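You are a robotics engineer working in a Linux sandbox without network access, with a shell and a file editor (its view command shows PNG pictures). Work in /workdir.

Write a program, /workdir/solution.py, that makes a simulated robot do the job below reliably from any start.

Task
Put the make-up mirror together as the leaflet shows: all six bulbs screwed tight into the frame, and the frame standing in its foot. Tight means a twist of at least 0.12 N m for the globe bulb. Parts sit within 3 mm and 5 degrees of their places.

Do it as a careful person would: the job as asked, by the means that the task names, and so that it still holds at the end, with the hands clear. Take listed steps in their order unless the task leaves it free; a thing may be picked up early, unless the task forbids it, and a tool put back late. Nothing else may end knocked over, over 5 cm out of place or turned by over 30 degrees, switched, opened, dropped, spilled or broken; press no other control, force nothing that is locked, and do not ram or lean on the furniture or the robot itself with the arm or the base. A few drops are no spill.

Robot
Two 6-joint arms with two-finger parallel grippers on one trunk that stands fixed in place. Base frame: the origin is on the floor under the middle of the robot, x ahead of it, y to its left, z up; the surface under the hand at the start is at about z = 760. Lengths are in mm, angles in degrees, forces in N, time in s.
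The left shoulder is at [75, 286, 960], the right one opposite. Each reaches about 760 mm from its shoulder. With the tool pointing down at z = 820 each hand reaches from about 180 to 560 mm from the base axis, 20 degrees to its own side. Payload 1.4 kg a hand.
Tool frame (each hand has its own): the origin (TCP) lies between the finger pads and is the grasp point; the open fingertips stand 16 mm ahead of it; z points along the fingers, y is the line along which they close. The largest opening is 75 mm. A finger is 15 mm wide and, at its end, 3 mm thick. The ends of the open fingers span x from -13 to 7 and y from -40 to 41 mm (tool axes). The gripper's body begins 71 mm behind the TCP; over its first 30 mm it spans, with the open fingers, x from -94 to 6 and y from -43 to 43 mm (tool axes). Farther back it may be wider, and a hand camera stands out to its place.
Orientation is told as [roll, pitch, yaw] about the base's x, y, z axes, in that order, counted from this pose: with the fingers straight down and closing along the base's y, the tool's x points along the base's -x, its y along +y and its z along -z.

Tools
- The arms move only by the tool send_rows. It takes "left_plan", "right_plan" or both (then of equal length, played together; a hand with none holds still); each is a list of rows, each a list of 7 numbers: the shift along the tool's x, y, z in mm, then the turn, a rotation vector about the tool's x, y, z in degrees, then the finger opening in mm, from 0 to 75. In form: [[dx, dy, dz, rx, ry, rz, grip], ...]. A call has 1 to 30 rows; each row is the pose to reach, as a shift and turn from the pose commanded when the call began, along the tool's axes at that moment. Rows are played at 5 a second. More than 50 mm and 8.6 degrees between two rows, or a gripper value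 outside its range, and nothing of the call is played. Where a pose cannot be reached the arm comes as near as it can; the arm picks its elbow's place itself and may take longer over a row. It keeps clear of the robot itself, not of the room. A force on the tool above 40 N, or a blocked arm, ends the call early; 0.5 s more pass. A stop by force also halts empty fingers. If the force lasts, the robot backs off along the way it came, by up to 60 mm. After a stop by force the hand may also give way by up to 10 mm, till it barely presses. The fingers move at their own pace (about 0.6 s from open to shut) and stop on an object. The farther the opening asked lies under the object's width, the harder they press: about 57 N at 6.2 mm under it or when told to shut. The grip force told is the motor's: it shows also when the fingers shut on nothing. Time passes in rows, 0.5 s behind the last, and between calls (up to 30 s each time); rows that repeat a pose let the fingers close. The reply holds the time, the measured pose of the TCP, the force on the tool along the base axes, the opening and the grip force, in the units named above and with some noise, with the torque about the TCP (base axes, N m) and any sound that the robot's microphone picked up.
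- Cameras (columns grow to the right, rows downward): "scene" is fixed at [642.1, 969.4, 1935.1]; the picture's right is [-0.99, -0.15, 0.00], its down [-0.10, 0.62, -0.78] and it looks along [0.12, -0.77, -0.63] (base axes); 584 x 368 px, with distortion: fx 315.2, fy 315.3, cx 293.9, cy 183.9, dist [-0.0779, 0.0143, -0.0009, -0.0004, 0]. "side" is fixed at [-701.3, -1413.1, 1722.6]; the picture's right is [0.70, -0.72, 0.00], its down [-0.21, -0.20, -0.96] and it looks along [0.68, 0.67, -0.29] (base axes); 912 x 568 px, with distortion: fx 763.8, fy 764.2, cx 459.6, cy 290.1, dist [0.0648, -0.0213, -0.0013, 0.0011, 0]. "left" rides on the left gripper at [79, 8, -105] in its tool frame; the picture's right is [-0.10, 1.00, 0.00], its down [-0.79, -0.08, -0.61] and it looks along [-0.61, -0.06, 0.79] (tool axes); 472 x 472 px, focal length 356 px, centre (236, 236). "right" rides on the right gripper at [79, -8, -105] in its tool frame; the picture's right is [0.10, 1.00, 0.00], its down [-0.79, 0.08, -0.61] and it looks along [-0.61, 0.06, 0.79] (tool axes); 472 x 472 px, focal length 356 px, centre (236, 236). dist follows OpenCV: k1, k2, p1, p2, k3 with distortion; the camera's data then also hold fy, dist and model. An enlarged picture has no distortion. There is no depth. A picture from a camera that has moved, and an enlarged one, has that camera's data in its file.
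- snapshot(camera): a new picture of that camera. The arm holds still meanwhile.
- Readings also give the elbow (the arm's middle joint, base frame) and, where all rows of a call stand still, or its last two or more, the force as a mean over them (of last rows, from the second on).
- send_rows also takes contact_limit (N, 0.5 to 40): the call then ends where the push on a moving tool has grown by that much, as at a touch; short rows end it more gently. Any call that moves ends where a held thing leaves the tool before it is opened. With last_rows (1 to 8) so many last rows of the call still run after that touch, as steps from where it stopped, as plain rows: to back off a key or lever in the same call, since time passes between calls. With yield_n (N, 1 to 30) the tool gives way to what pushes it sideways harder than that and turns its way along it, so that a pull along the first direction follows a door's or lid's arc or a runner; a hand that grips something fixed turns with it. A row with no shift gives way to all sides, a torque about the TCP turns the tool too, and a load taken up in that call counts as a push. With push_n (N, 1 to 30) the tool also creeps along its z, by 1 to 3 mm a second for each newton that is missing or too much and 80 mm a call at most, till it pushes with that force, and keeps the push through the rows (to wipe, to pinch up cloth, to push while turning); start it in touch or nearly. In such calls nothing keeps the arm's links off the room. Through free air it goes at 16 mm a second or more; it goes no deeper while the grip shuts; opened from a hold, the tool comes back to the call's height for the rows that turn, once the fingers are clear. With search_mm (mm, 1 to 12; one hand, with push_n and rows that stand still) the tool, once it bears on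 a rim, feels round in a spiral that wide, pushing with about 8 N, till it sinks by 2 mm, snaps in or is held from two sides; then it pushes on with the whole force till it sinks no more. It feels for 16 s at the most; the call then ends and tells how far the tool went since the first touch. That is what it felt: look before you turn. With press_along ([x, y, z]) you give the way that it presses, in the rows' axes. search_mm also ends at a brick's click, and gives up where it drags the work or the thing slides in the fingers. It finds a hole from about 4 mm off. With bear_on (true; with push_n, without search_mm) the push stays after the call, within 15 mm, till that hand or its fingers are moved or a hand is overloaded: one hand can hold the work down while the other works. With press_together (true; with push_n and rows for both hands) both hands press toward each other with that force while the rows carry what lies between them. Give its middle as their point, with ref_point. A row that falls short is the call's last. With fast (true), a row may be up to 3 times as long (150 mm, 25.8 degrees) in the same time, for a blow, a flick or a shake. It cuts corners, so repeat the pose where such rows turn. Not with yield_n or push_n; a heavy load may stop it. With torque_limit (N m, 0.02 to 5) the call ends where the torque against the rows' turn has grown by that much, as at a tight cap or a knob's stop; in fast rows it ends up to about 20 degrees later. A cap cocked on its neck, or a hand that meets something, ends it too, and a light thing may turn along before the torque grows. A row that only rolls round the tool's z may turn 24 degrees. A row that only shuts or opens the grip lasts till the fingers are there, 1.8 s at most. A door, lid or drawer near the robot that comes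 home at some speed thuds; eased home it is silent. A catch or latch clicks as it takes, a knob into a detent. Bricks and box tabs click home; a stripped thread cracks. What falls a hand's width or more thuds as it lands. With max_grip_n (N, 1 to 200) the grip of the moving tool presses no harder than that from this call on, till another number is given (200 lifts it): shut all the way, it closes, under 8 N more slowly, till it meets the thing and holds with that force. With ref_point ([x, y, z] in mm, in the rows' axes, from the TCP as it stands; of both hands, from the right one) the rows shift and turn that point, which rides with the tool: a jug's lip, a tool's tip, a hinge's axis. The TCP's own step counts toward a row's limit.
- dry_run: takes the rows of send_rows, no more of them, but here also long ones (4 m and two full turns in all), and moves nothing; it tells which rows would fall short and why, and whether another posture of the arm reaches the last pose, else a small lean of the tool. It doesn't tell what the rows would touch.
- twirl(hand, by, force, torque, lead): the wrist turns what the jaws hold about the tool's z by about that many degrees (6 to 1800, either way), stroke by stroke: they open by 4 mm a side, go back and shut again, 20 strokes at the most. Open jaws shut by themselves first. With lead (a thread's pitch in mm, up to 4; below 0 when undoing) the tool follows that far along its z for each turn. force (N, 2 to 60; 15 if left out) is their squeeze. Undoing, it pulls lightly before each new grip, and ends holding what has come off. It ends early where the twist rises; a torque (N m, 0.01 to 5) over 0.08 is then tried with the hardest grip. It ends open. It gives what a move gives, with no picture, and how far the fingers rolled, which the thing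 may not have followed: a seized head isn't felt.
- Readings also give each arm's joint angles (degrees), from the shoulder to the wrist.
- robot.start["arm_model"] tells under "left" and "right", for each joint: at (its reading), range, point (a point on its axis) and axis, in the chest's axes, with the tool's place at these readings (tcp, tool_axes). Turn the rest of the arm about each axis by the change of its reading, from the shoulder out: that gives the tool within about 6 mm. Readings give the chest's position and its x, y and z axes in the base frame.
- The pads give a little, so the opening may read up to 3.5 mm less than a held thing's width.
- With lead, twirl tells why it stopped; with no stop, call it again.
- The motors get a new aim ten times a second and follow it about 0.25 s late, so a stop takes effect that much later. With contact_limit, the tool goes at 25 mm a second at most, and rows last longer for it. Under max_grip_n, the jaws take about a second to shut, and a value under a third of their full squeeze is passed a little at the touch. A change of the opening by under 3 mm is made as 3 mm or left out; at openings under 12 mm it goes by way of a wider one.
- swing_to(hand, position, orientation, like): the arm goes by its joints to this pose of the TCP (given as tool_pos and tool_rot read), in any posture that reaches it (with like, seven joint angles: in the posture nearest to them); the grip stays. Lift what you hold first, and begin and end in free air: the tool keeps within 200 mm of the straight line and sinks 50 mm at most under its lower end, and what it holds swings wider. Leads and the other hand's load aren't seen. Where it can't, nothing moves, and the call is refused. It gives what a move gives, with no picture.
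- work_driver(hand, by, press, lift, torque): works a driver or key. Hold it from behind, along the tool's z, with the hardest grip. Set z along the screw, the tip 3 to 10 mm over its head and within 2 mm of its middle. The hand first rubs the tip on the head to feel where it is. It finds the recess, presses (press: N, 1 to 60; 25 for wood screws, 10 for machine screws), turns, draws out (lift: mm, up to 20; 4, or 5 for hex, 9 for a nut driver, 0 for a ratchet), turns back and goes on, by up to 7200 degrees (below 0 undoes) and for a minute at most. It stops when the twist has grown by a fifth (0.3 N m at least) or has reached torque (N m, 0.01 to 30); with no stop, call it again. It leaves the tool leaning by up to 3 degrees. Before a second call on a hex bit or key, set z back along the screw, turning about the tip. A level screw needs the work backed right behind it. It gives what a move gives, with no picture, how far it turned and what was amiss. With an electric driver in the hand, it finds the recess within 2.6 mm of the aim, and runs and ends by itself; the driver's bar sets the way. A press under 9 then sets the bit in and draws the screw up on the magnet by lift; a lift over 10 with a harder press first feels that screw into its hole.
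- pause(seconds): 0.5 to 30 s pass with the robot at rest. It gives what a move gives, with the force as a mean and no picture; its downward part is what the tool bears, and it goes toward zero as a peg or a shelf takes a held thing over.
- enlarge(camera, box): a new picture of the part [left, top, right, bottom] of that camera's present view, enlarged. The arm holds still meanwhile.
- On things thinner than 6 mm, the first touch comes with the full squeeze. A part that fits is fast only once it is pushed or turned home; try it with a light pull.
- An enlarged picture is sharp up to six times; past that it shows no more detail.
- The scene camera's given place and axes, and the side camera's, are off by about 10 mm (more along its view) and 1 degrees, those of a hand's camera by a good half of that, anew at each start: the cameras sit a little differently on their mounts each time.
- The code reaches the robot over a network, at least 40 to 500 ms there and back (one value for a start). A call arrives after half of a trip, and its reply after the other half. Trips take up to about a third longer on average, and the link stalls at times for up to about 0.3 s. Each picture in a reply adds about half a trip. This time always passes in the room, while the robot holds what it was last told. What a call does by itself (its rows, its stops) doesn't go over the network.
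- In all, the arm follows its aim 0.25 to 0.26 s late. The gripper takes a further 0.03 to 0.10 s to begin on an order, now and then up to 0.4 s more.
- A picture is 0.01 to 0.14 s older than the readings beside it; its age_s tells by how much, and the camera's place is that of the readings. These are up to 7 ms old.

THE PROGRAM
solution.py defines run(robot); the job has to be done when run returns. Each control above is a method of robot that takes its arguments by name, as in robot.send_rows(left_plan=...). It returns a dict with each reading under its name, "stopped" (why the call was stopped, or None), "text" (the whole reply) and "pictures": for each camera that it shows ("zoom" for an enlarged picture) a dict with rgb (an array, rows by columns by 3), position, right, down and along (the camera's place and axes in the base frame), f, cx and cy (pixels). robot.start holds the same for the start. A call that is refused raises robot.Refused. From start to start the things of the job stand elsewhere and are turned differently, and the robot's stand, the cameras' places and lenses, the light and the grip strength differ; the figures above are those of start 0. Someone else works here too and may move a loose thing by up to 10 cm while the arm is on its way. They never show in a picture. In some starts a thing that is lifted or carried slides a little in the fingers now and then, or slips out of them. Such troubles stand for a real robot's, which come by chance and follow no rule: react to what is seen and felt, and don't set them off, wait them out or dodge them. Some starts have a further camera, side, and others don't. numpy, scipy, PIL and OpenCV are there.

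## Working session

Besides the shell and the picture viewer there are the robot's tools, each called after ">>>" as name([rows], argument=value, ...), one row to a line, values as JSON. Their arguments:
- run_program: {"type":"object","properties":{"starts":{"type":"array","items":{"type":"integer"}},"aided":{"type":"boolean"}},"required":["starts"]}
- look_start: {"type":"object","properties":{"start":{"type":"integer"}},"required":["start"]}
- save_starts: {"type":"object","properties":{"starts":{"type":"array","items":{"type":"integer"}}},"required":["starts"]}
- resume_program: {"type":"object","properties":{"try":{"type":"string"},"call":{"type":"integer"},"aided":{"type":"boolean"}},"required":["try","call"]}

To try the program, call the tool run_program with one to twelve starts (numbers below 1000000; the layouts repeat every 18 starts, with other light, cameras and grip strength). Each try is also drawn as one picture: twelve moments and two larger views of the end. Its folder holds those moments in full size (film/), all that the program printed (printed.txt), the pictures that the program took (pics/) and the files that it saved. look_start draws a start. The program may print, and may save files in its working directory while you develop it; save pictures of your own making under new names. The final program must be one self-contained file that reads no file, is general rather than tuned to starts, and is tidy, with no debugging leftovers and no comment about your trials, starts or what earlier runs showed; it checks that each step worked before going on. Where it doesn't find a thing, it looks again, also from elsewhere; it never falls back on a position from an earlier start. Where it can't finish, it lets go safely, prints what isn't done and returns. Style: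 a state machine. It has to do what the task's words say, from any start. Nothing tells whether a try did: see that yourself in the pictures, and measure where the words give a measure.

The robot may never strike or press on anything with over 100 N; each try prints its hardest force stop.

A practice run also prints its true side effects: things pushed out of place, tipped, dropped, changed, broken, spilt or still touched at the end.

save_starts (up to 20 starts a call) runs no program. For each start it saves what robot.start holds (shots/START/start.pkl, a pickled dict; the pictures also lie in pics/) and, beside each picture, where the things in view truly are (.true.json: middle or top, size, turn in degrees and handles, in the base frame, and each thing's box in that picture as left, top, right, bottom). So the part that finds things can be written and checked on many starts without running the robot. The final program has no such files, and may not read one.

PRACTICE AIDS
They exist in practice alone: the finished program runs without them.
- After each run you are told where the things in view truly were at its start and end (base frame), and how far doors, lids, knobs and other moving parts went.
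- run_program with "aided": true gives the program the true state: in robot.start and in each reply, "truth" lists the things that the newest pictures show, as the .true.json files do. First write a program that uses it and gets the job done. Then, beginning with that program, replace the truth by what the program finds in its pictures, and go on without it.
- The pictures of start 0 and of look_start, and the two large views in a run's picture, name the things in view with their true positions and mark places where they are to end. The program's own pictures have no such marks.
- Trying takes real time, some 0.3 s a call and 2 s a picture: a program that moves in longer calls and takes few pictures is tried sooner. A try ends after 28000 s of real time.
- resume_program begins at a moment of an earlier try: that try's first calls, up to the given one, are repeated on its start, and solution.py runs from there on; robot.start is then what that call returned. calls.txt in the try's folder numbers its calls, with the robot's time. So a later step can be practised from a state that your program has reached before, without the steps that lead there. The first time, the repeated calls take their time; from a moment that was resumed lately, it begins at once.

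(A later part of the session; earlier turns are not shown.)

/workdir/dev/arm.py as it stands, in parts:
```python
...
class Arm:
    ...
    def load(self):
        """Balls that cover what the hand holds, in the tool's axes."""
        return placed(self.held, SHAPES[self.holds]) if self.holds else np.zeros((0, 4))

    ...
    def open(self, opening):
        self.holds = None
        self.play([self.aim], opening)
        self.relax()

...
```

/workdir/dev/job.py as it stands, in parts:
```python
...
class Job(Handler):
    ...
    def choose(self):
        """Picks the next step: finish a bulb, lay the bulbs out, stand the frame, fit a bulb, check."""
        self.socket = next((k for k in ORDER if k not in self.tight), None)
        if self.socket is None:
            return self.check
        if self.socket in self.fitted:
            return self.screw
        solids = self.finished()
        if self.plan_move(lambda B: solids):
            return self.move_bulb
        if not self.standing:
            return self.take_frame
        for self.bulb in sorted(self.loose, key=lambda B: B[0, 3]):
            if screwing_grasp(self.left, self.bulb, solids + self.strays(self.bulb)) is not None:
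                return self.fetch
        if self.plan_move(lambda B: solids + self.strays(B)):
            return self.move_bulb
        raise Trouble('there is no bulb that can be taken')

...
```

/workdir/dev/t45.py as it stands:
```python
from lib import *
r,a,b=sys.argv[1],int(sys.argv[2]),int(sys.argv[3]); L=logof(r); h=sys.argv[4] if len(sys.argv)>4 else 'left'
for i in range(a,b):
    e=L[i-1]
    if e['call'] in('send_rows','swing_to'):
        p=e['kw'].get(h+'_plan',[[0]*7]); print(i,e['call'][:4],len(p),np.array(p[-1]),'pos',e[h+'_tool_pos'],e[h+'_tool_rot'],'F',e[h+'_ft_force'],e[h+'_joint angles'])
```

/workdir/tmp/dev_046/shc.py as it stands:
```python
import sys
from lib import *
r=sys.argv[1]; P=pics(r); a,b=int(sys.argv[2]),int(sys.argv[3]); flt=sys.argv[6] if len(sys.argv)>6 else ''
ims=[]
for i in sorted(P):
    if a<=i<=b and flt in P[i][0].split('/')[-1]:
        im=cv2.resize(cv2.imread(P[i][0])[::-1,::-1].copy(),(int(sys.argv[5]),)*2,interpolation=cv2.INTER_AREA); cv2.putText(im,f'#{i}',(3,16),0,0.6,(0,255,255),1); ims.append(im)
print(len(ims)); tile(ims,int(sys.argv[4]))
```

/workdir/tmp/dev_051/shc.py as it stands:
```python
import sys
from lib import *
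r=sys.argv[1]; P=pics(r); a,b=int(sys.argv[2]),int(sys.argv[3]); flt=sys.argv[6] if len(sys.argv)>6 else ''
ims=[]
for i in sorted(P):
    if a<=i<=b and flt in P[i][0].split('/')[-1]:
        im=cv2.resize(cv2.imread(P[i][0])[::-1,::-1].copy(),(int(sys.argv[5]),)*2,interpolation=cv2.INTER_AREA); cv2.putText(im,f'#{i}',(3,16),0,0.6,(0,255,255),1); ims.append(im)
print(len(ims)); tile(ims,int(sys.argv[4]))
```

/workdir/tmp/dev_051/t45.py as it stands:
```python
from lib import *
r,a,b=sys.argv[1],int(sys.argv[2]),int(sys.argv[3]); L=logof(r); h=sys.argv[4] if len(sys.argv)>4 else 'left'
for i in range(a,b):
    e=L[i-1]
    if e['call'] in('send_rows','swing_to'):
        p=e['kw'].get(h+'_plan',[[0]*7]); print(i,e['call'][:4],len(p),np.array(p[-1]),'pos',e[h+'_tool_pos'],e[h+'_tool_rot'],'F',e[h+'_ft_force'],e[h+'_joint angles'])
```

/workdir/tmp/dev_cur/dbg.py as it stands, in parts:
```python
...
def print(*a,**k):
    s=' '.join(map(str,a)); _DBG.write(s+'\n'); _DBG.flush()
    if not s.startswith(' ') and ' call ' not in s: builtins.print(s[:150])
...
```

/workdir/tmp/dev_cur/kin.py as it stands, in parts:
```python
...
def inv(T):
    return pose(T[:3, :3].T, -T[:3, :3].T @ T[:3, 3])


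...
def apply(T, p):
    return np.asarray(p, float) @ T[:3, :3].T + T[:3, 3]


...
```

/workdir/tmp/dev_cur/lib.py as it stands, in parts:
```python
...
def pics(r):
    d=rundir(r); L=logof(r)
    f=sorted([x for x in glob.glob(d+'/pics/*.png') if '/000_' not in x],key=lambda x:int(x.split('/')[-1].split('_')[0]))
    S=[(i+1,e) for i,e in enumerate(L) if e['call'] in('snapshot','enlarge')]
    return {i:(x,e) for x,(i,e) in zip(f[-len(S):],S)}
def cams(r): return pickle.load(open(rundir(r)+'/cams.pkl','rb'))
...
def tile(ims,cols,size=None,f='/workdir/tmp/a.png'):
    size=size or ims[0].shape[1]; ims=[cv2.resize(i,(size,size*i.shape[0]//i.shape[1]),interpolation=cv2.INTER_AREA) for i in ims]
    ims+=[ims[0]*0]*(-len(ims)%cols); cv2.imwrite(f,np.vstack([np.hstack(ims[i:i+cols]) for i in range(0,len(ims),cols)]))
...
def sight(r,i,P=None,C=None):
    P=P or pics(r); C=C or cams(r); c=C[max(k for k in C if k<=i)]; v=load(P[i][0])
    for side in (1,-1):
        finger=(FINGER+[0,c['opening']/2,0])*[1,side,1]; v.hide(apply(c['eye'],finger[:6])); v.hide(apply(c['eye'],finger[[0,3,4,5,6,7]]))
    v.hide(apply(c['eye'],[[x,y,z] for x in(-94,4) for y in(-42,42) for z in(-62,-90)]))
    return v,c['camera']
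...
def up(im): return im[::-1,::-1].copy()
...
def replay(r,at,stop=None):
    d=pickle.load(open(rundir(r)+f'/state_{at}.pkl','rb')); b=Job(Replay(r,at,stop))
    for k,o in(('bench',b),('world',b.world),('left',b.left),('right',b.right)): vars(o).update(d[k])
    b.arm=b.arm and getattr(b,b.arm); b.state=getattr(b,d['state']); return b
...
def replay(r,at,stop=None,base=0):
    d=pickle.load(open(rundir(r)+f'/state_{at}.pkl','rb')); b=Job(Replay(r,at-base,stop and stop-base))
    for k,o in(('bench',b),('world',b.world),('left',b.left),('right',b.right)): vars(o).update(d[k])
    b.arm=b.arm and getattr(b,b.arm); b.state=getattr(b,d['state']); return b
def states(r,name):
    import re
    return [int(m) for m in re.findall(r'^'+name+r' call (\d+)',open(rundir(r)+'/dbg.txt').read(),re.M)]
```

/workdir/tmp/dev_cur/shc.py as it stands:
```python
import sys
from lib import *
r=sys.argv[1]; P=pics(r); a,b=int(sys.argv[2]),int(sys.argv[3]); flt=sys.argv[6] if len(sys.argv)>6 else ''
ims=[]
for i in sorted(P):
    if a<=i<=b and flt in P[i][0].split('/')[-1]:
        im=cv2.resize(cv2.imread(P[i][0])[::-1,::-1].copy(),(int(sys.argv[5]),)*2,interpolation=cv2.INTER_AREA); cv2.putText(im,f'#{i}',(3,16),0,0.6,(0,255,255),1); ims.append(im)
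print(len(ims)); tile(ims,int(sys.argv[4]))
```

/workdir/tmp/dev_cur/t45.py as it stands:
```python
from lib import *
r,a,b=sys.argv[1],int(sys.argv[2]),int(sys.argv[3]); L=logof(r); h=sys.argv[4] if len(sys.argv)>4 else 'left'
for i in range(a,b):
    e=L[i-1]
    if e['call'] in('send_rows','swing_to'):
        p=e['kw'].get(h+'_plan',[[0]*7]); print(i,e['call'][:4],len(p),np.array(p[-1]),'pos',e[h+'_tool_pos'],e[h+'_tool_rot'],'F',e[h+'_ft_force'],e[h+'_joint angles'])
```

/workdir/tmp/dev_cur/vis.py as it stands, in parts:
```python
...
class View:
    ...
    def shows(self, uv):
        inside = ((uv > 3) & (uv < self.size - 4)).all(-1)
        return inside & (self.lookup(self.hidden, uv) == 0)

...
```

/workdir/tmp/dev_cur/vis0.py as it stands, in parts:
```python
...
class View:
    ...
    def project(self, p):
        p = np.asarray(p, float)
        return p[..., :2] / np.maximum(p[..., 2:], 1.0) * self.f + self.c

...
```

View /workdir/tmp/a.png

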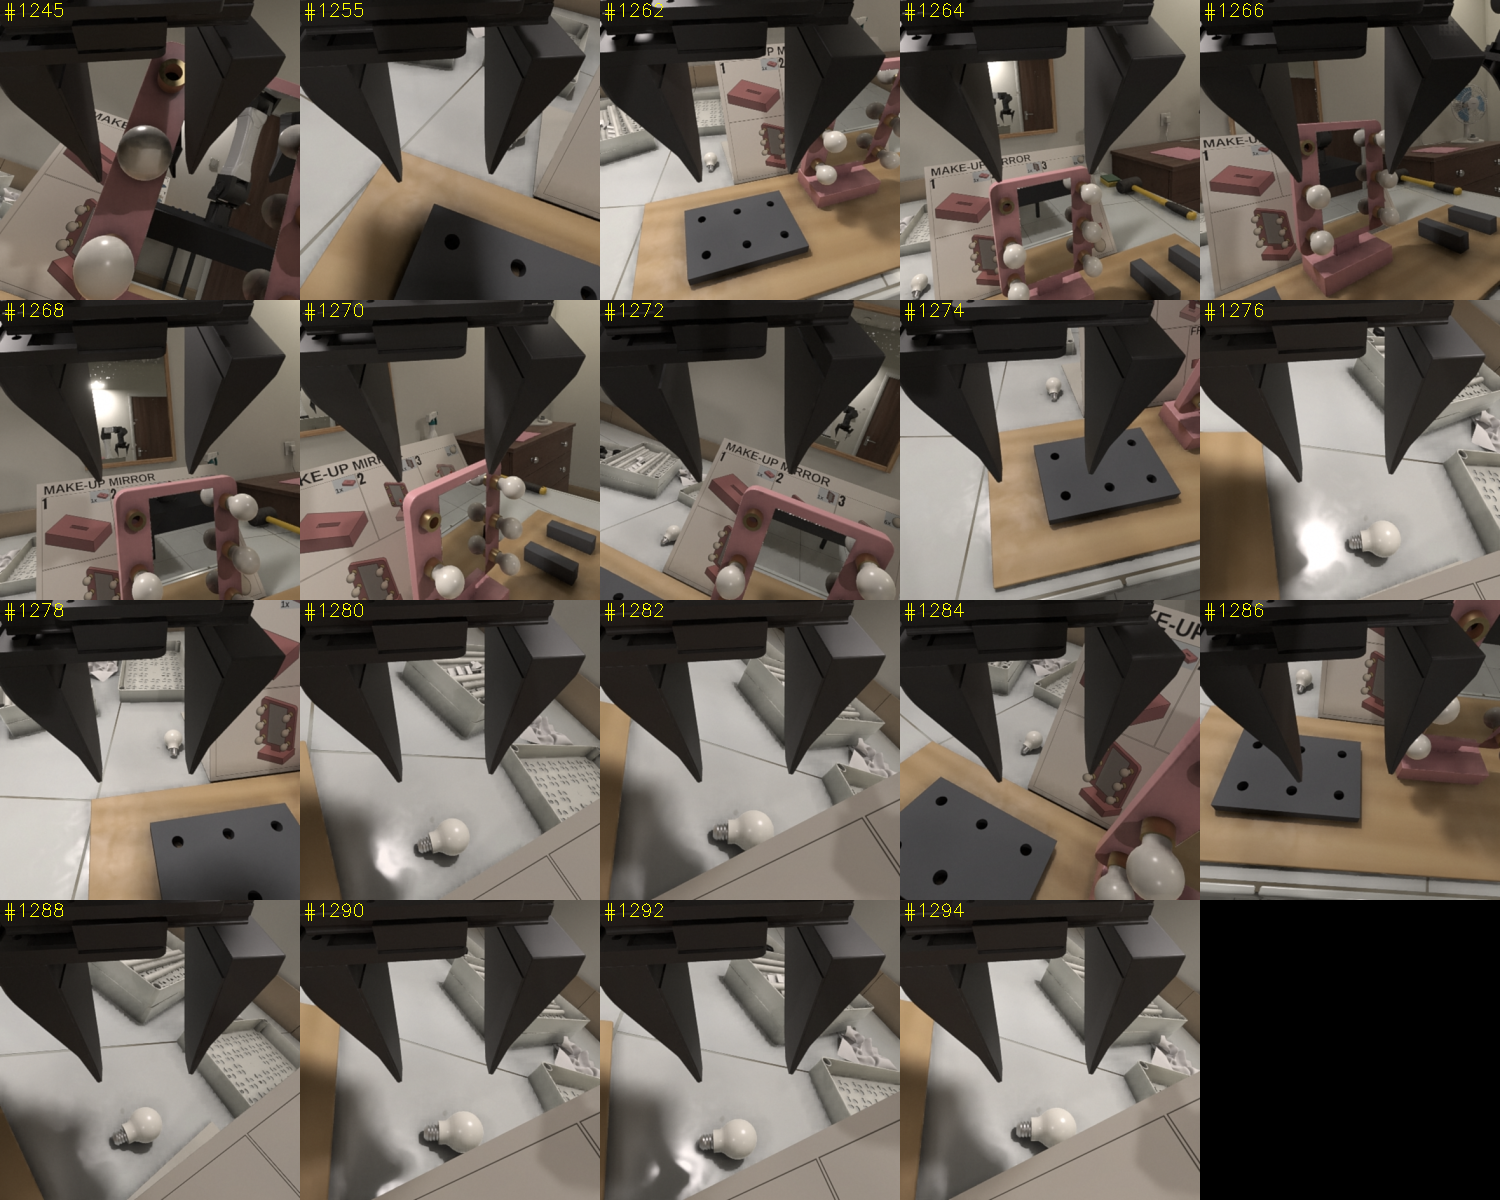

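View /workdir/tmp/b.png

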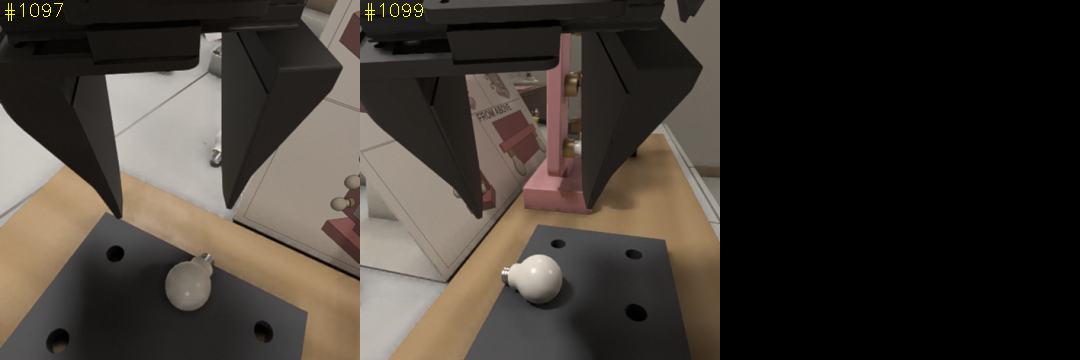

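```bash
cd /workdir/dev && cat > t60.py <<'E'
import sys
from lib import *
# pictures that show a point (board axes) in a run
r=sys.argv[1]; p=np.array(list(map(float,sys.argv[2].split(',')))); a,b=int(sys.argv[3]),int(sys.argv[4])
P=pics(r); C=cams(r); j=replay(r,states(r,'take_frame')[0]); w=apply(j.board,p); ims=[]
for i in sorted(C):
    if a<=i<=b and i in P:
        v,cam=sight(r,i,P,C); c=apply(inv(cam),w)
        if c[2]<40: continue
        uv=v.project(c[None])
        if v.shows(uv)[0]:
            im=v.rgb.astype(np.uint8)[:,:,::-1].copy(); cv2.circle(im,tuple(uv[0].astype(int)),int(20*v.f/c[2]),(0,0,255),1); im=up(im); cv2.putText(im,f'#{i}',(3,26),0,1,(0,255,255),2); ims.append(im)
print(len(ims)); n=int(sys.argv[5]); ims=[ims[k] for k in sorted(set(np.linspace(0,len(ims)-1,n).round().astype(int)))]; tile(ims,6,250)
E
python3 t60.py 56_41 35,295,33 110 1100 24
```

```text
96
```

View /workdir/tmp/a.png

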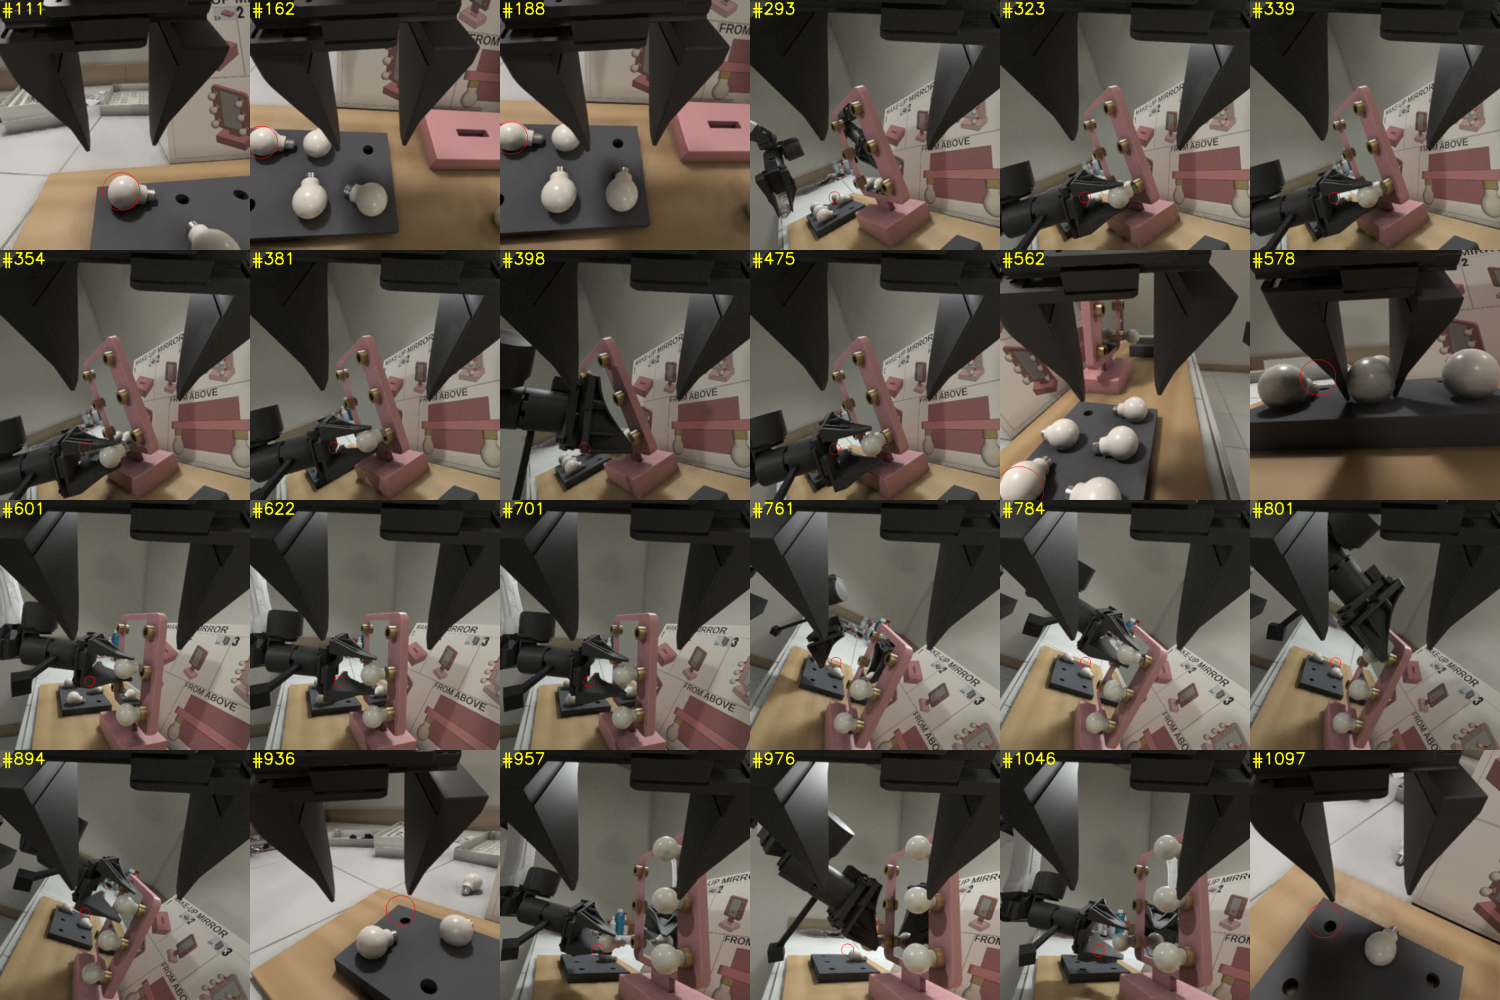

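```bash
cd /workdir/dev && python3 shc.py 56_41 557 584 4 375 && python3 t45.py 56_41 557 582 | cut -c1-200
```

```text
9
557 send 8 [ 33.17   1.55 -51.37  -0.44   0.16   0.41  54.  ] pos [415.7, -183.4, 850.0] [10.6, -60.0, -12.3] F [3.7, -7.7, -0.2] [64.5, 60.9, 0.0, 56.6, 25.2, 141.8, 39.8]
558 send 1 [0 0 0 0 0 0 0] pos [415.5, -183.4, 850.2] [10.6, -60.0, -12.3] F [4.2, -7.6, -1.3] [64.6, 60.8, 0.0, 56.6, 25.2, 141.8, 39.8]
559 send 16 [-29.81 299.04   2.57  15.06  60.78   9.19  54.  ] pos [445.5, 107.4, 911.3] [-3.3, -0.8, -17.2] F [-7.5, 3.0, -1.7] [24.6, 48.5, 0.0, 51.4, 78.9, 86.8, 7.4]
561 send 14 [ 34.25  22.64   8.12  13.66 -28.74  55.75  54.  ] pos [419.6, 139.2, 895.1] [-1.4, -33.0, -73.0] F [4.8, -2.0, -0.3] [17.3, 18.0, 0.0, 104.8, 38.3, 62.5, -51.4]
563 send 19 [  1.13 -48.64  65.13 -51.35  -9.73 -64.23  46.  ] pos [381.2, 93.5, 840.5] [-0.9, -43.5, 8.3] F [2.3, -1.4, -1.4] [42.1, 15.1, 0.0, 128.2, 4.9, 121.3, 40.9]
565 send 8 [-4.16  1.15 45.56 -0.45  0.08  0.35 41.  ] pos [411.6, 99.5, 815.0] [-0.3, -44.2, 8.4] F [-4.1, 2.9, 1.4] [38.3, 22.6, 0.0, 125.9, -2.3, 120.2, 37.2]
567 send 8 [-1.5   2.09 17.8   0.37  0.11 -0.01 41.  ] pos [426.4, 103.3, 804.0] [-0.3, -44.1, 8.3] F [-4.3, 2.2, 2.4] [36.3, 25.9, 0.0, 124.4, -5.0, 119.0, 35.3]
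568 send 5 [ 2.55  1.54 -2.13  0.17  0.12  0.01 41.  ] pos [426.7, 102.4, 804.1] [-0.8, -44.1, 8.5] F [-0.3, -1.6, -0.1] [36.3, 25.8, 0.0, 124.4, -5.3, 118.7, 35.2]
569 send 5 [ 0.29  0.3  -2.    0.08 -0.14 -0.04 41.  ] pos [424.2, 103.1, 801.9] [-0.9, -44.1, 8.5] F [1.7, -1.1, -0.7] [36.4, 25.8, 0.0, 125.3, -6.2, 118.7, 35.3]
570 send 1 [0. 0. 0. 0. 0. 0. 0.] pos [424.4, 103.1, 801.8] [-1.0, -44.1, 8.5] F [1.0, -1.8, -0.1] [36.3, 25.8, 0.0, 125.3, -6.2, 118.5, 35.2]
572 send 1 [ 0.  0.  0.  0.  0.  0. 41.] pos [423.9, 103.5, 801.9] [-0.5, -44.1, 8.2] F [-0.6, 0.8, -0.4] [36.4, 25.8, 0.0, 125.2, -6.0, 118.8, 35.2]
573 swin 1 [0 0 0 0 0 0 0] pos [423.9, 103.6, 801.8] [-0.5, -44.1, 8.2] F [0.3, 0.8, 0.1] [36.4, 25.8, 0.0, 125.2, -6.0, 118.9, 35.1]
575 send 5 [-3.18 -0.53  5.06 -0.16  0.38  0.04 41.  ] pos [428.1, 102.7, 803.9] [-0.7, -44.2, 8.5] F [-3.3, 1.3, 0.7] [36.2, 26.0, 0.0, 124.2, -5.4, 118.8, 35.1]
576 send 5 [-0.05 -0.22  1.1   0.13  0.08  0.09 41.  ] pos [428.9, 103.2, 801.9] [-0.5, -44.1, 8.5] F [-3.9, 0.2, 1.2] [36.0, 26.5, 0.0, 124.0, -5.4, 118.8, 35.1]
577 send 1 [0. 0. 0. 0. 0. 0. 0.] pos [429.6, 104.0, 801.9] [-0.2, -43.8, 8.1] F [-3.2, 2.2, 0.7] [35.8, 26.6, 0.0, 123.7, -5.0, 118.5, 34.7]
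579 send 7 [-41.08  -2.35 -41.29   0.77  -0.98  -0.65   0.  ] pos [429.4, 104.3, 850.1] [-0.3, -43.8, 8.0] F [0.0, -0.1, -3.2] [35.8, 19.2, 0.0, 120.4, 5.5, 118.4, 34.6]
581 send 1 [0 0 0 0 0 0 0] pos [429.7, 104.1, 850.5] [-0.3, -43.8, 8.1] F [0.3, -0.4, -2.4] [35.8, 19.2, 0.0, 120.4, 5.5, 118.4, 34.6]
```

View /workdir/tmp/a.png

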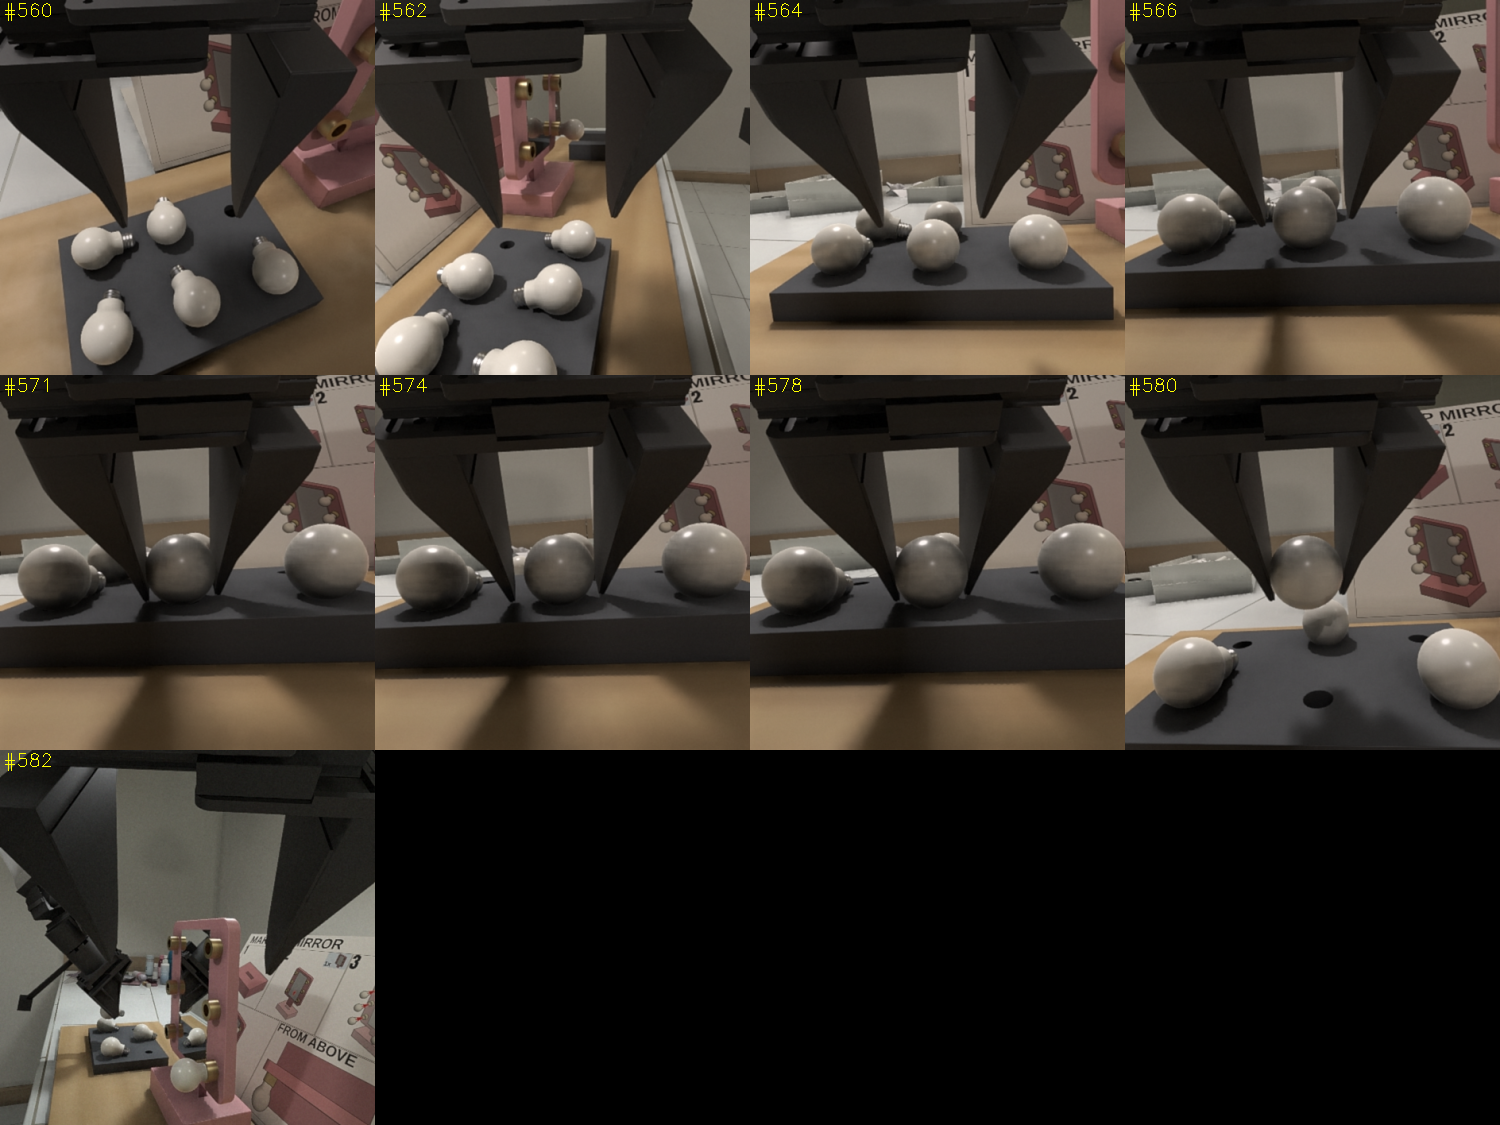

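```bash
cd /workdir && python3 - <<'E'
import json,glob
for f in sorted(glob.glob('shots/*/pics/*side*.true.json'))[:3]:
    d=json.load(open(f))
    for t in (d if isinstance(d,list) else d.get('things',d)):
        if 'leaflet' in t['name'] or 'board' in t['name']: print(f[:12],t)
E
ls runs/056_start41/film | head -n 30; cat dev/space.py; cat dev/arm.py
```

```text
shots/0/pics {'name': 'mirror kit board', 'centre': [415.0, -70.0, 782.0], 'size': [800.0, 250.0, 44.0], 'yaw': -90.0, 'tilt': 0, 'foot_top_z': [760.0, 804.0], 'box': [265, 395, 548, 541]}
shots/0/pics {'name': 'mirror kit leaflet', 'centre': [643.0, -70.0, 893.0], 'size': [420.0, 193.0, 265.0], 'yaw': -90.0, 'tilt': 0, 'foot_top_z': [760.0, 1025.0], 'box': [381, 310, 538, 458]}
shots/1/pics {'name': 'mirror kit board', 'centre': [465.0, 30.0, 782.0], 'size': [800.0, 250.0, 44.0], 'yaw': -90.0, 'tilt': 0, 'foot_top_z': [760.0, 804.0], 'box': [281, 366, 513, 583]}
00_0s.png
01_59s.png
02_157s.png
03_266s.png
04_420s.png
05_648s.png
06_996s.png
07_1225s.png
08_1511s.png
09_1861s.png
10_2414s.png
11_2910s.png


# ---------------------------------------------------------------- clearance

FINGER = np.array([[-8, 0, 16], [5, 0, 17], [5, 3, 17], [6, 8, -11],
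                   [6, 0, -71], [-94, 0, -71], [6, 28, -60], [-94, 8, -71.0]])


@lru_cache
def hand_balls(opening):
    """Balls (x, y, z, radius) that cover the gripper and its camera, in the tool's axes."""
    finger = np.vstack([np.linspace(FINGER[a], FINGER[b], n) for a, b, n in ((0, 5, 12), (2, 3, 4), (3, 6, 5), (0, 6, 6))])
    finger = np.column_stack([finger + [0, opening / 2, 0], np.full(len(finger), 2.0)])
    body = [[x, y, -86, 19] for x in (-80, -44, -8) for y in (-42, -14, 14, 42)]
    wrist = [[-44, 0, -125, 38], [-44, 0, -166, 48], [20, 0, -108, 12], [50, 0, -110, 12]]
    camera = [[86 + 0.79 * up, y, -114 + 0.61 * up, 16] for up in (-15, 0, 15) for y in (-15, 0, 15)]
    return np.vstack([finger, finger * [1, -1, 1, 1], body, wrist, camera])


BULB_BALLS = np.array([[0, 0, 0, GLOBE], [0, 0, 17, NECK], [0, 0, 28, 7]])
FRAME_BALLS = np.array([[-4, y, z, 17] for y in range(-75, 76, 25) for z in range(-90, 91, 30)]
                       + [[0, y, z, 8] for y in (-18, 0, 18) for z in (-115, -130, -143)], float)
SHAPES = {'bulb': BULB_BALLS, 'frame': FRAME_BALLS}


def placed(T, balls):
    return np.column_stack([apply(T, balls[:, :3]), balls[:, 3]])


def fitted_balls(sockets):
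    """Balls that cover the bulbs in these sockets, in the frame's axes."""
    return np.array([ball for k in sockets for ball in placed(bulb_pose(SOCKETS[k] - 24 * X, X), BULB_BALLS)]).reshape(-1, 4)


def limb_balls(hand, q):
    """Balls that cover the elbow, the forearm and the motor that stands out of the wrist, in the base frame."""
    shoulder, elbow, wrist = links(hand, q)[1:4]
    centres = np.vstack([0.25 * shoulder[:3, 3] + 0.75 * elbow[:3, 3], np.linspace(elbow[:3, 3], wrist[:3, 3], 6),
                         apply(wrist, [(72, 0, 68), (50, 0, 66)])])
    return np.column_stack([centres, np.full(len(centres), 45.0)])


class Box:
    def __init__(self, T, low, high):
        self.inverse, self.middle, self.half = inv(T), np.add(low, high) / 2, np.subtract(high, low) / 2

    def gap(self, balls):
        d = abs(apply(self.inverse, balls[:, :3]) - self.middle) - self.half
        return (np.linalg.norm(np.maximum(d, 0), axis=1) + np.minimum(d.max(1), 0) - balls[:, 3]).min()


class Balls:
    def __init__(self, balls, margin=0.0):
        self.balls = balls + [0, 0, 0, margin]

    def gap(self, balls):
        return (cdist(balls[:, :3], self.balls[:, :3]) - balls[:, 3:] - self.balls[:, 3]).min()


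def shortest_route(nodes, passable):
    """The shortest chain from the first to the last of these joint readings whose links are passable."""
    cost = cdist(nodes * JOINT_WEIGHT, nodes * JOINT_WEIGHT) + 10
    queue, reached = [(0.0, 0.0, [0])], set()
    while queue:
        _, spent, chain = heapq.heappop(queue)
        i = chain[-1]
        if i in reached or (i and not passable(nodes[chain[-2]], nodes[i])):
            continue
        if i == len(nodes) - 1:
            return list(nodes[chain[1:]])
        reached.add(i)
        for j in set(range(len(nodes))) - reached:
            heapq.heappush(queue, (spent + cost[i, j] + cost[j, -1], spent + cost[i, j], chain + [j]))
    return None


# ---------------------------------------------------------------- the arms

FRICTION_LAG = np.array([0.2, 0.5, 0.33, 0.25, 0.25, 0.27])   # degrees by which a moving joint trails its aim
JOINT_PLAY = np.array([0.25, 0.2, 0.25, 0.45, 0.45, 0.5])    # a move this long takes up half of that
CAMERA_PLACE, CAMERA_PITCH = np.array([79.0, 0.0, -105.0]), 37.7
CLEARANCE = 20.0
ARM_GAP = 36.0                                               # the robot keeps its arms this far apart


class Trouble(Exception):
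    """A step did not come off."""


class Link:
    """The robot's controls, and the newest readings."""

    def __init__(self, robot):
        self.robot, self.now = robot, dict(robot.start)

    def call(self, name, **arguments):
        try:
            reply = getattr(self.robot, name)(**arguments)
        except self.robot.Refused as refusal:
            raise Trouble(f'{name} was refused: {refusal}') from None
        self.now.update(reply)
        return reply


class Arm:
    """One arm with its hand camera. Poses are true ones: the errors of the readings and the
    joints' friction are made up for."""

    def __init__(self, link, world, hand):
        self.link, self.world, self.hand = link, world, hand
        self.grip = 75.0                     # the opening last commanded
        self.holds, self.held = None, None   # what the hand holds, and its pose in the tool's axes
        self.eye = None                      # the tool's pose in the camera's axes
        self.barred = []                     # joint readings that the robot would not go to
        self.forget_aim()

    def forget_aim(self):
        self.aim = self.goal = self.q        # the joint angles last commanded, and those meant
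        self.sag = np.zeros(6)
        self.way = np.zeros(6)               # the way in which each joint was last driven

    def reading(self, name):
        return self.link.now[f'{self.hand}_{name}']

    @property
    def told(self):
        return pose(Rotation.from_euler('xyz', self.reading('tool_rot'), degrees=True).as_matrix() @ DOWN,
                    self.reading('tool_pos'))

    @property
    def q(self):
        q = joints(self.hand, self.told)
        return np.delete(self.reading('joint angles'), 2) if q is None else q

    @property
    def tool(self):
        return self.world.tool(self.hand, self.q)

    @property
    def camera(self):
        return self.tool @ inv(self.eye)

    @property
    def opening(self):
        return self.reading('opening')

    @property
    def load(self):
        """Balls that cover what the hand holds, in the tool's axes."""
        return placed(self.held, SHAPES[self.holds]) if self.holds else np.zeros((0, 4))

    def azimuth_to(self, point):
        return bearing(point - SHOULDER[self.hand])[0]

    def margin(self, T):
        return joint_margin(self.world.readings(self.hand, T))

    def solve(self, T):
        q = self.world.readings(self.hand, T)
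        if joint_margin(q) < -1:
            raise Trouble(f'the {self.hand} hand cannot reach {T[:3, 3].round()}')
        return q

    def balls(self, q, opening=None):
        """Balls that cover the arm with its load, or with empty fingers at this opening."""
        hand = np.vstack([hand_balls(round(self.opening)), self.load]) if opening is None else hand_balls(round(opening))
        return np.vstack([placed(self.world.tool(self.hand, q), hand), limb_balls(self.hand, q)])

    def gaps(self, q, solids, opening=None):
        balls = self.balls(q, opening)
        return np.array([solid.gap(balls) for solid in solids])

    def room(self, T, solids, opening=None, margin=5.0):
        """The least gap to the solids at the pose T; negative where the pose is out of easy reach."""
        q = self.world.readings(self.hand, T)
        if joint_margin(q) <= margin or any(abs(q - barred).max() < 8 for barred in self.barred):
            return -99.0
        return self.gaps(q, solids, opening).min()

    def play(self, aims, grip=None, **options):
        """Commands these joint angles, a row each; raises Trouble where the arm is stopped."""
        self.grip = self.grip if grip is None else min(float(grip), 75.0)
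        for i in range(0, len(aims), 30):
            origin = inv(links(self.hand, self.aim)[-1])
            steps = [origin @ links(self.hand, q)[-1] for q in aims[i:i + 30]]
            plan = [[*map(float, S[:3, 3]), *map(float, rotvec(S[:3, :3])), self.grip] for S in steps]
            reply = self.link.call('send_rows', **{f'{self.hand}_plan': plan}, **options)
            self.aim = aims[i:i + 30][-1]
            if reply['stopped']:
                self.forget_aim()
                raise Trouble(reply['stopped'])
            for sign in ('leant on', 'short by'):
                if sign in reply['text']:
                    self.relax()
                    if len(aims) > 1:
                        self.barred.append(aims[-1])
                        raise Trouble(f'the {self.hand} arm did not get through freely')

    def relax(self):
        """Makes the present pose the commanded one."""
        self.forget_aim()
        self.link.call('swing_to', hand=self.hand, position=self.reading('tool_pos'), orientation=self.reading('tool_rot'))

    def follow(self, path, hold=3, touching=False, **options):
        """Runs through these joint readings, each aim ahead by its joint's friction. In free air
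        the arm's present sag is made up for; while touching, the sag found before stays."""
        if not touching:
            self.goal, self.sag = self.q, self.aim - self.q - self.way * FRICTION_LAG
        aims = []
        for q in path:
            self.way = np.clip(self.way + (q - self.goal) / JOINT_PLAY, -1, 1)
            self.goal = q
            aims.append(q + self.sag + self.way * FRICTION_LAG)
        self.play(aims + aims[-1:] * hold, **options)

    def through(self, poses, step=30.0, turn=6.0, touching=False, **options):
        """Moves the TCP along straight lines through these poses."""
        corners = [self.world.tool(self.hand, self.goal if touching else self.q), *poses]
        path = [self.solve(T) for A, B in zip(corners, corners[1:]) for T in between(A, B, step, turn)]
        self.follow(path, touching=touching, **options)

    def line(self, T, step=30.0, turn=6.0, **options):
        self.through([T], step, turn, **options)

    def evenly(self, a, b, step, turn):
        """Joint readings from a to b, with all joints turning evenly."""
        poses = [links(self.hand, q)[-1] for q in np.linspace(a, b, 7)]
        d = np.array([difference(A, B) for A, B in zip(poses[1:], poses)])
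        n = int(6.3 * max(np.linalg.norm(d[:, 3:], axis=1).max() / step, np.linalg.norm(d[:, :3], axis=1).max() / turn)) + 1
        return list(np.linspace(a, b, n + 1)[1:])

    def route(self, a, b, solids, clearance):
        """Joint readings by which the arm gets from a to b clear of the solids, or None."""
        need = np.minimum(clearance, np.minimum(self.gaps(a, solids), self.gaps(b, solids)) - 3)

        def clear(q):
            return (self.gaps(q, solids) >= need).all()

        def passable(p, q):
            return all(map(clear, self.evenly(p, q, 14, 5)))

        if passable(a, b):
            return [b]
        ends = [links(self.hand, q)[-1] for q in np.linspace(a, b, 5)]
        asides = product(ends, (0, -60, -140), (0, 60, 140, 240))
        stops = [joints(self.hand, shifted(E, (back, 0, up))) for E, back, up in asides if back or up]
        return shortest_route(np.array([a, *[q for q in stops if joint_margin(q) > 4 and clear(q)], b]), passable)

    def travel(self, T, solids, step=32.0, turn=6.5):
        """Moves to the pose T by a way that keeps clear of the solids."""
        a, b = self.q, self.solve(T)
        route = self.route(a, b, solids, CLEARANCE) or self.route(a, b, solids, CLEARANCE / 2)
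        if route is None:
            raise Trouble(f'the {self.hand} arm finds no free way')
        self.follow([q for p, r in zip([a, *route], route) for q in self.evenly(p, r, step, turn)])
        self.world.drift(self.hand, 0.15)

    def settle(self, T, point=(0, 0, 0), within=0.8, tries=5):
        """Corrects until a point of the tool is where the pose T puts it."""
        for _ in range(tries):
            if (np.linalg.norm(apply(T, point) - apply(self.tool, point)) < within
                    and np.linalg.norm(difference(T, self.tool)[:3]) < 1.5):
                return
            self.follow(list(self.q + np.outer((0.25, 0.5, 0.7), self.solve(T) - self.q)), hold=2)

    def shut(self, force):
        self.play([self.aim], 0, max_grip_n=force)

    def open(self, opening):
        self.holds = None
        self.play([self.aim], opening)
        self.relax()

    def viewpoints(self, target, azimuth, elevation, distance, aside):
        """Tool poses from which the camera shows the target so many degrees aside of the fingers,
        those that are nearest to the wished line of sight first."""
        level = np.cos(np.radians(elevation))
        changes = sorted(product(range(-60, 61, 10), range(-32, 33, 8), (1, 1.15, 0.85, 1.35), range(-50, 51, 25)),
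                         key=lambda c: (c[0] * (0.2 + level)) ** 2 + c[1] ** 2 + (90 * c[2] - 90) ** 2 + (0.4 * c[3]) ** 2)
        for turn, rise, stretch, spin in changes:
            sight = heading(azimuth + turn, elevation + rise)
            R = rot(sight, spin) @ tilted(azimuth + turn, 90 + elevation + rise - CAMERA_PITCH + aside)
            yield pose(R, target - sight * distance * stretch - R @ CAMERA_PLACE)

    def view(self):
        view = View(self.link.call('snapshot', camera=self.hand)['pictures'][self.hand])
        if self.eye is None:
            self.eye = fit_fingers(view, self.opening, inv(view.told) @ self.told).C
        self.hide_hand(view, self.eye)
        return view

    def zoom(self, view, point, size):
        """An enlarged picture of a square, size mm wide, round a point that the view shows."""
        P = apply(inv(self.camera), point)
        half = int(np.clip(view.f * size / P[2] / 2, 40, 200))
        middle = np.clip(view.project(P), half, view.size - half).astype(int)
        box = [int(edge) for edge in (*(middle - half), *(middle + half))]
        enlarged = View(self.link.call('enlarge', camera=self.hand, box=box)['pictures']['zoom'])
        self.hide_hand(enlarged, self.eye)
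        return enlarged

    def hide_hand(self, view, C, sides=(1, -1)):
        """Marks where this hand, at the pose C in a camera's axes, covers that camera's picture."""
        for side in sides:
            finger = (FINGER + [0, self.opening / 2, 0]) * [1, side, 1]
            view.hide(apply(C, finger[:6]))
            view.hide(apply(C, finger[[0, 3, 4, 5, 6, 7]]))
        view.hide(apply(C, [[x, y, z] for x in (-94, 4) for y in (-42, 42) for z in (-62, -90)]))
```

```bash
cd /workdir/dev && sed -n 1,125p vis.py
```

```text
# ---------------------------------------------------------------- pictures

def colour(name, rgb):
    """How pink, warm or light a colour is, scaled so that the kit's edges make a step of about 1."""
    r, g, b = rgb[..., 0], rgb[..., 1], rgb[..., 2]
    total = r + g + b + 30
    if name == 'pink':
        return (r + b - 2 * g) / total / 0.15
    if name == 'warm':
        return (r - b) / total / 0.18
    return np.log(total) / 0.7


class View:
    """One picture; points are given in its camera's axes (right, down, along)."""

    def __init__(self, picture):
        self.rgb = cv2.GaussianBlur(np.asarray(picture['rgb'], np.float32), (0, 0), 0.7)
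        self.f, self.c = float(picture['f']), np.array([picture['cx'], picture['cy']], float) - 0.5
        axes = np.column_stack([picture[k] for k in ('right', 'down', 'along')])
        self.told = pose(Rotation.from_matrix(axes).as_matrix(), picture['position'])
        self.size = np.array(self.rgb.shape[1::-1])
        self.hidden = np.zeros(self.rgb.shape[:2], np.uint8)

    def project(self, p):
        p = np.asarray(p, float)
        return p[..., :2] / np.maximum(p[..., 2:], 1.0) * self.f + self.c

    def ray(self, uv):
        uv = np.asarray(uv, float)
        d = np.concatenate([(uv - self.c) / self.f, np.ones(uv.shape[:-1] + (1,))], -1)
        return d / np.linalg.norm(d, axis=-1, keepdims=True)

    def sample(self, uv):
        at = [uv[..., 1], uv[..., 0]]
        return np.stack([map_coordinates(self.rgb[..., k], at, order=1, mode='nearest') for k in range(3)], -1)

    def lookup(self, image, uv):
        ij = np.clip(np.round(uv).astype(int), 0, self.size - 1)
        return image[ij[..., 1], ij[..., 0]]

    def shows(self, uv):
        inside = ((uv > 3) & (uv < self.size - 4)).all(-1)
        return inside & (self.lookup(self.hidden, uv) == 0)

    @cached_property
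    def slopes(self):
        """Products of the colour slopes across and down the picture, summed over the colours."""
        width = np.clip(self.f / 700, 1, 2)
        image = cv2.GaussianBlur(np.sqrt(self.rgb + 8), (0, 0), width) * np.float32(width / 8)
        du, dv = cv2.Sobel(image, cv2.CV_32F, 1, 0), cv2.Sobel(image, cv2.CV_32F, 0, 1)
        return np.stack([(du * du).sum(-1), (du * dv).sum(-1), (dv * dv).sum(-1)], -1)

    @cached_property
    def detail(self):
        """From 0 to 1, how much the picture changes round each pixel."""
        energy = self.slopes[..., 0] + self.slopes[..., 2]
        return cv2.GaussianBlur(energy / (energy + 0.1), (0, 0), 1.0)

    def edginess(self, uv, n):
        """From 0 to 1, how clearly an edge with the normal n passes through each of these pixels."""
        g = self.lookup(self.slopes, uv)
        across = g[..., 0] * n[..., 0] ** 2 + 2 * g[..., 1] * n[..., 0] * n[..., 1] + g[..., 2] * n[..., 1] ** 2
        total = g[..., 0] + g[..., 2]
        return np.maximum(4 * across - 3 * total, 0) / (total + 0.02)

    def hide(self, points):
        """Marks the convex hull of these points as covered by something else."""
        hull = cv2.convexHull(np.clip(self.project(points), -9000, 9000).astype(np.int32))
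        cv2.fillConvexPoly(self.hidden, hull, 1)
        cv2.polylines(self.hidden, [hull], True, 1, 7)

    def behind(self, balls):
        """A copy of the view in which these balls (x, y, z, radius) cover what lies behind them."""
        view = copy(self)
        view.hidden = self.hidden.copy()
        for ball in balls[balls[:, 2] > 40]:
            cv2.circle(view.hidden, self.project(ball[:3]).astype(int).tolist(), int(self.f * (ball[3] + 2) / ball[2]) + 2, 1, -1)
        return view


# ---------------------------------------------------------------- edge models

class Edges:
    """Points on a thing's edges, with outward normal and tangent. Where the wall between a
    point and its twin at the back faces the camera, the twin makes the outline."""

    def __init__(self, front, back, normal, tangent, channel, sign):
        self.front, self.back, self.normal, self.tangent = front, back, normal, tangent
        self.channel, self.sign = np.broadcast_to(channel, len(front)), np.broadcast_to(sign, len(front))

    def __add__(self, other):
        return Edges(*[np.concatenate([a, b]) for a, b in zip(vars(self).values(), vars(other).values())])

    def only(self, keep):
        return Edges(*[a[keep] for a in vars(self).values()])

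    def seen_from(self, eye):
        wall = ((eye - self.front) * self.normal).sum(1) > 0
        return np.where(wall[:, None], self.back, self.front), self.normal, self.tangent


def prism(centre, half, radius, axis, front, back, channel, sign, step=4.0):
    """Edges of a rounded rectangle drawn out along an axis; sign tells whether the channel is
    higher (1) or lower (-1) inside it."""
    points, normals = [], []
    for k in range(4):
        n = np.array([np.cos(k * np.pi / 2), np.sin(k * np.pi / 2)])
        t = np.array([-n[1], n[0]])
        out, along = half[k % 2], half[1 - k % 2] - radius
        count = int(2 * along / step)
        for s in (np.arange(count) + 0.5) / max(count, 1) * 2 - 1:
            points.append(n * out + t * s * along)
            normals.append(n)
        count = int(radius * np.pi / 2 / step + 0.5)
        for a in (np.arange(count) + 0.5) / max(count, 1) * np.pi / 2:
            m = n * np.cos(a) + t * np.sin(a)
            points.append(n * (out - radius) + t * along + m * radius)
            normals.append(m)
    points, normals = np.array(points) + centre, np.insert(normals, axis, 0, 1)
    return Edges(np.insert(points, axis, front, 1), np.insert(points, axis, back, 1), normals,
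                 np.cross(np.eye(3)[axis], normals), channel, sign)
```

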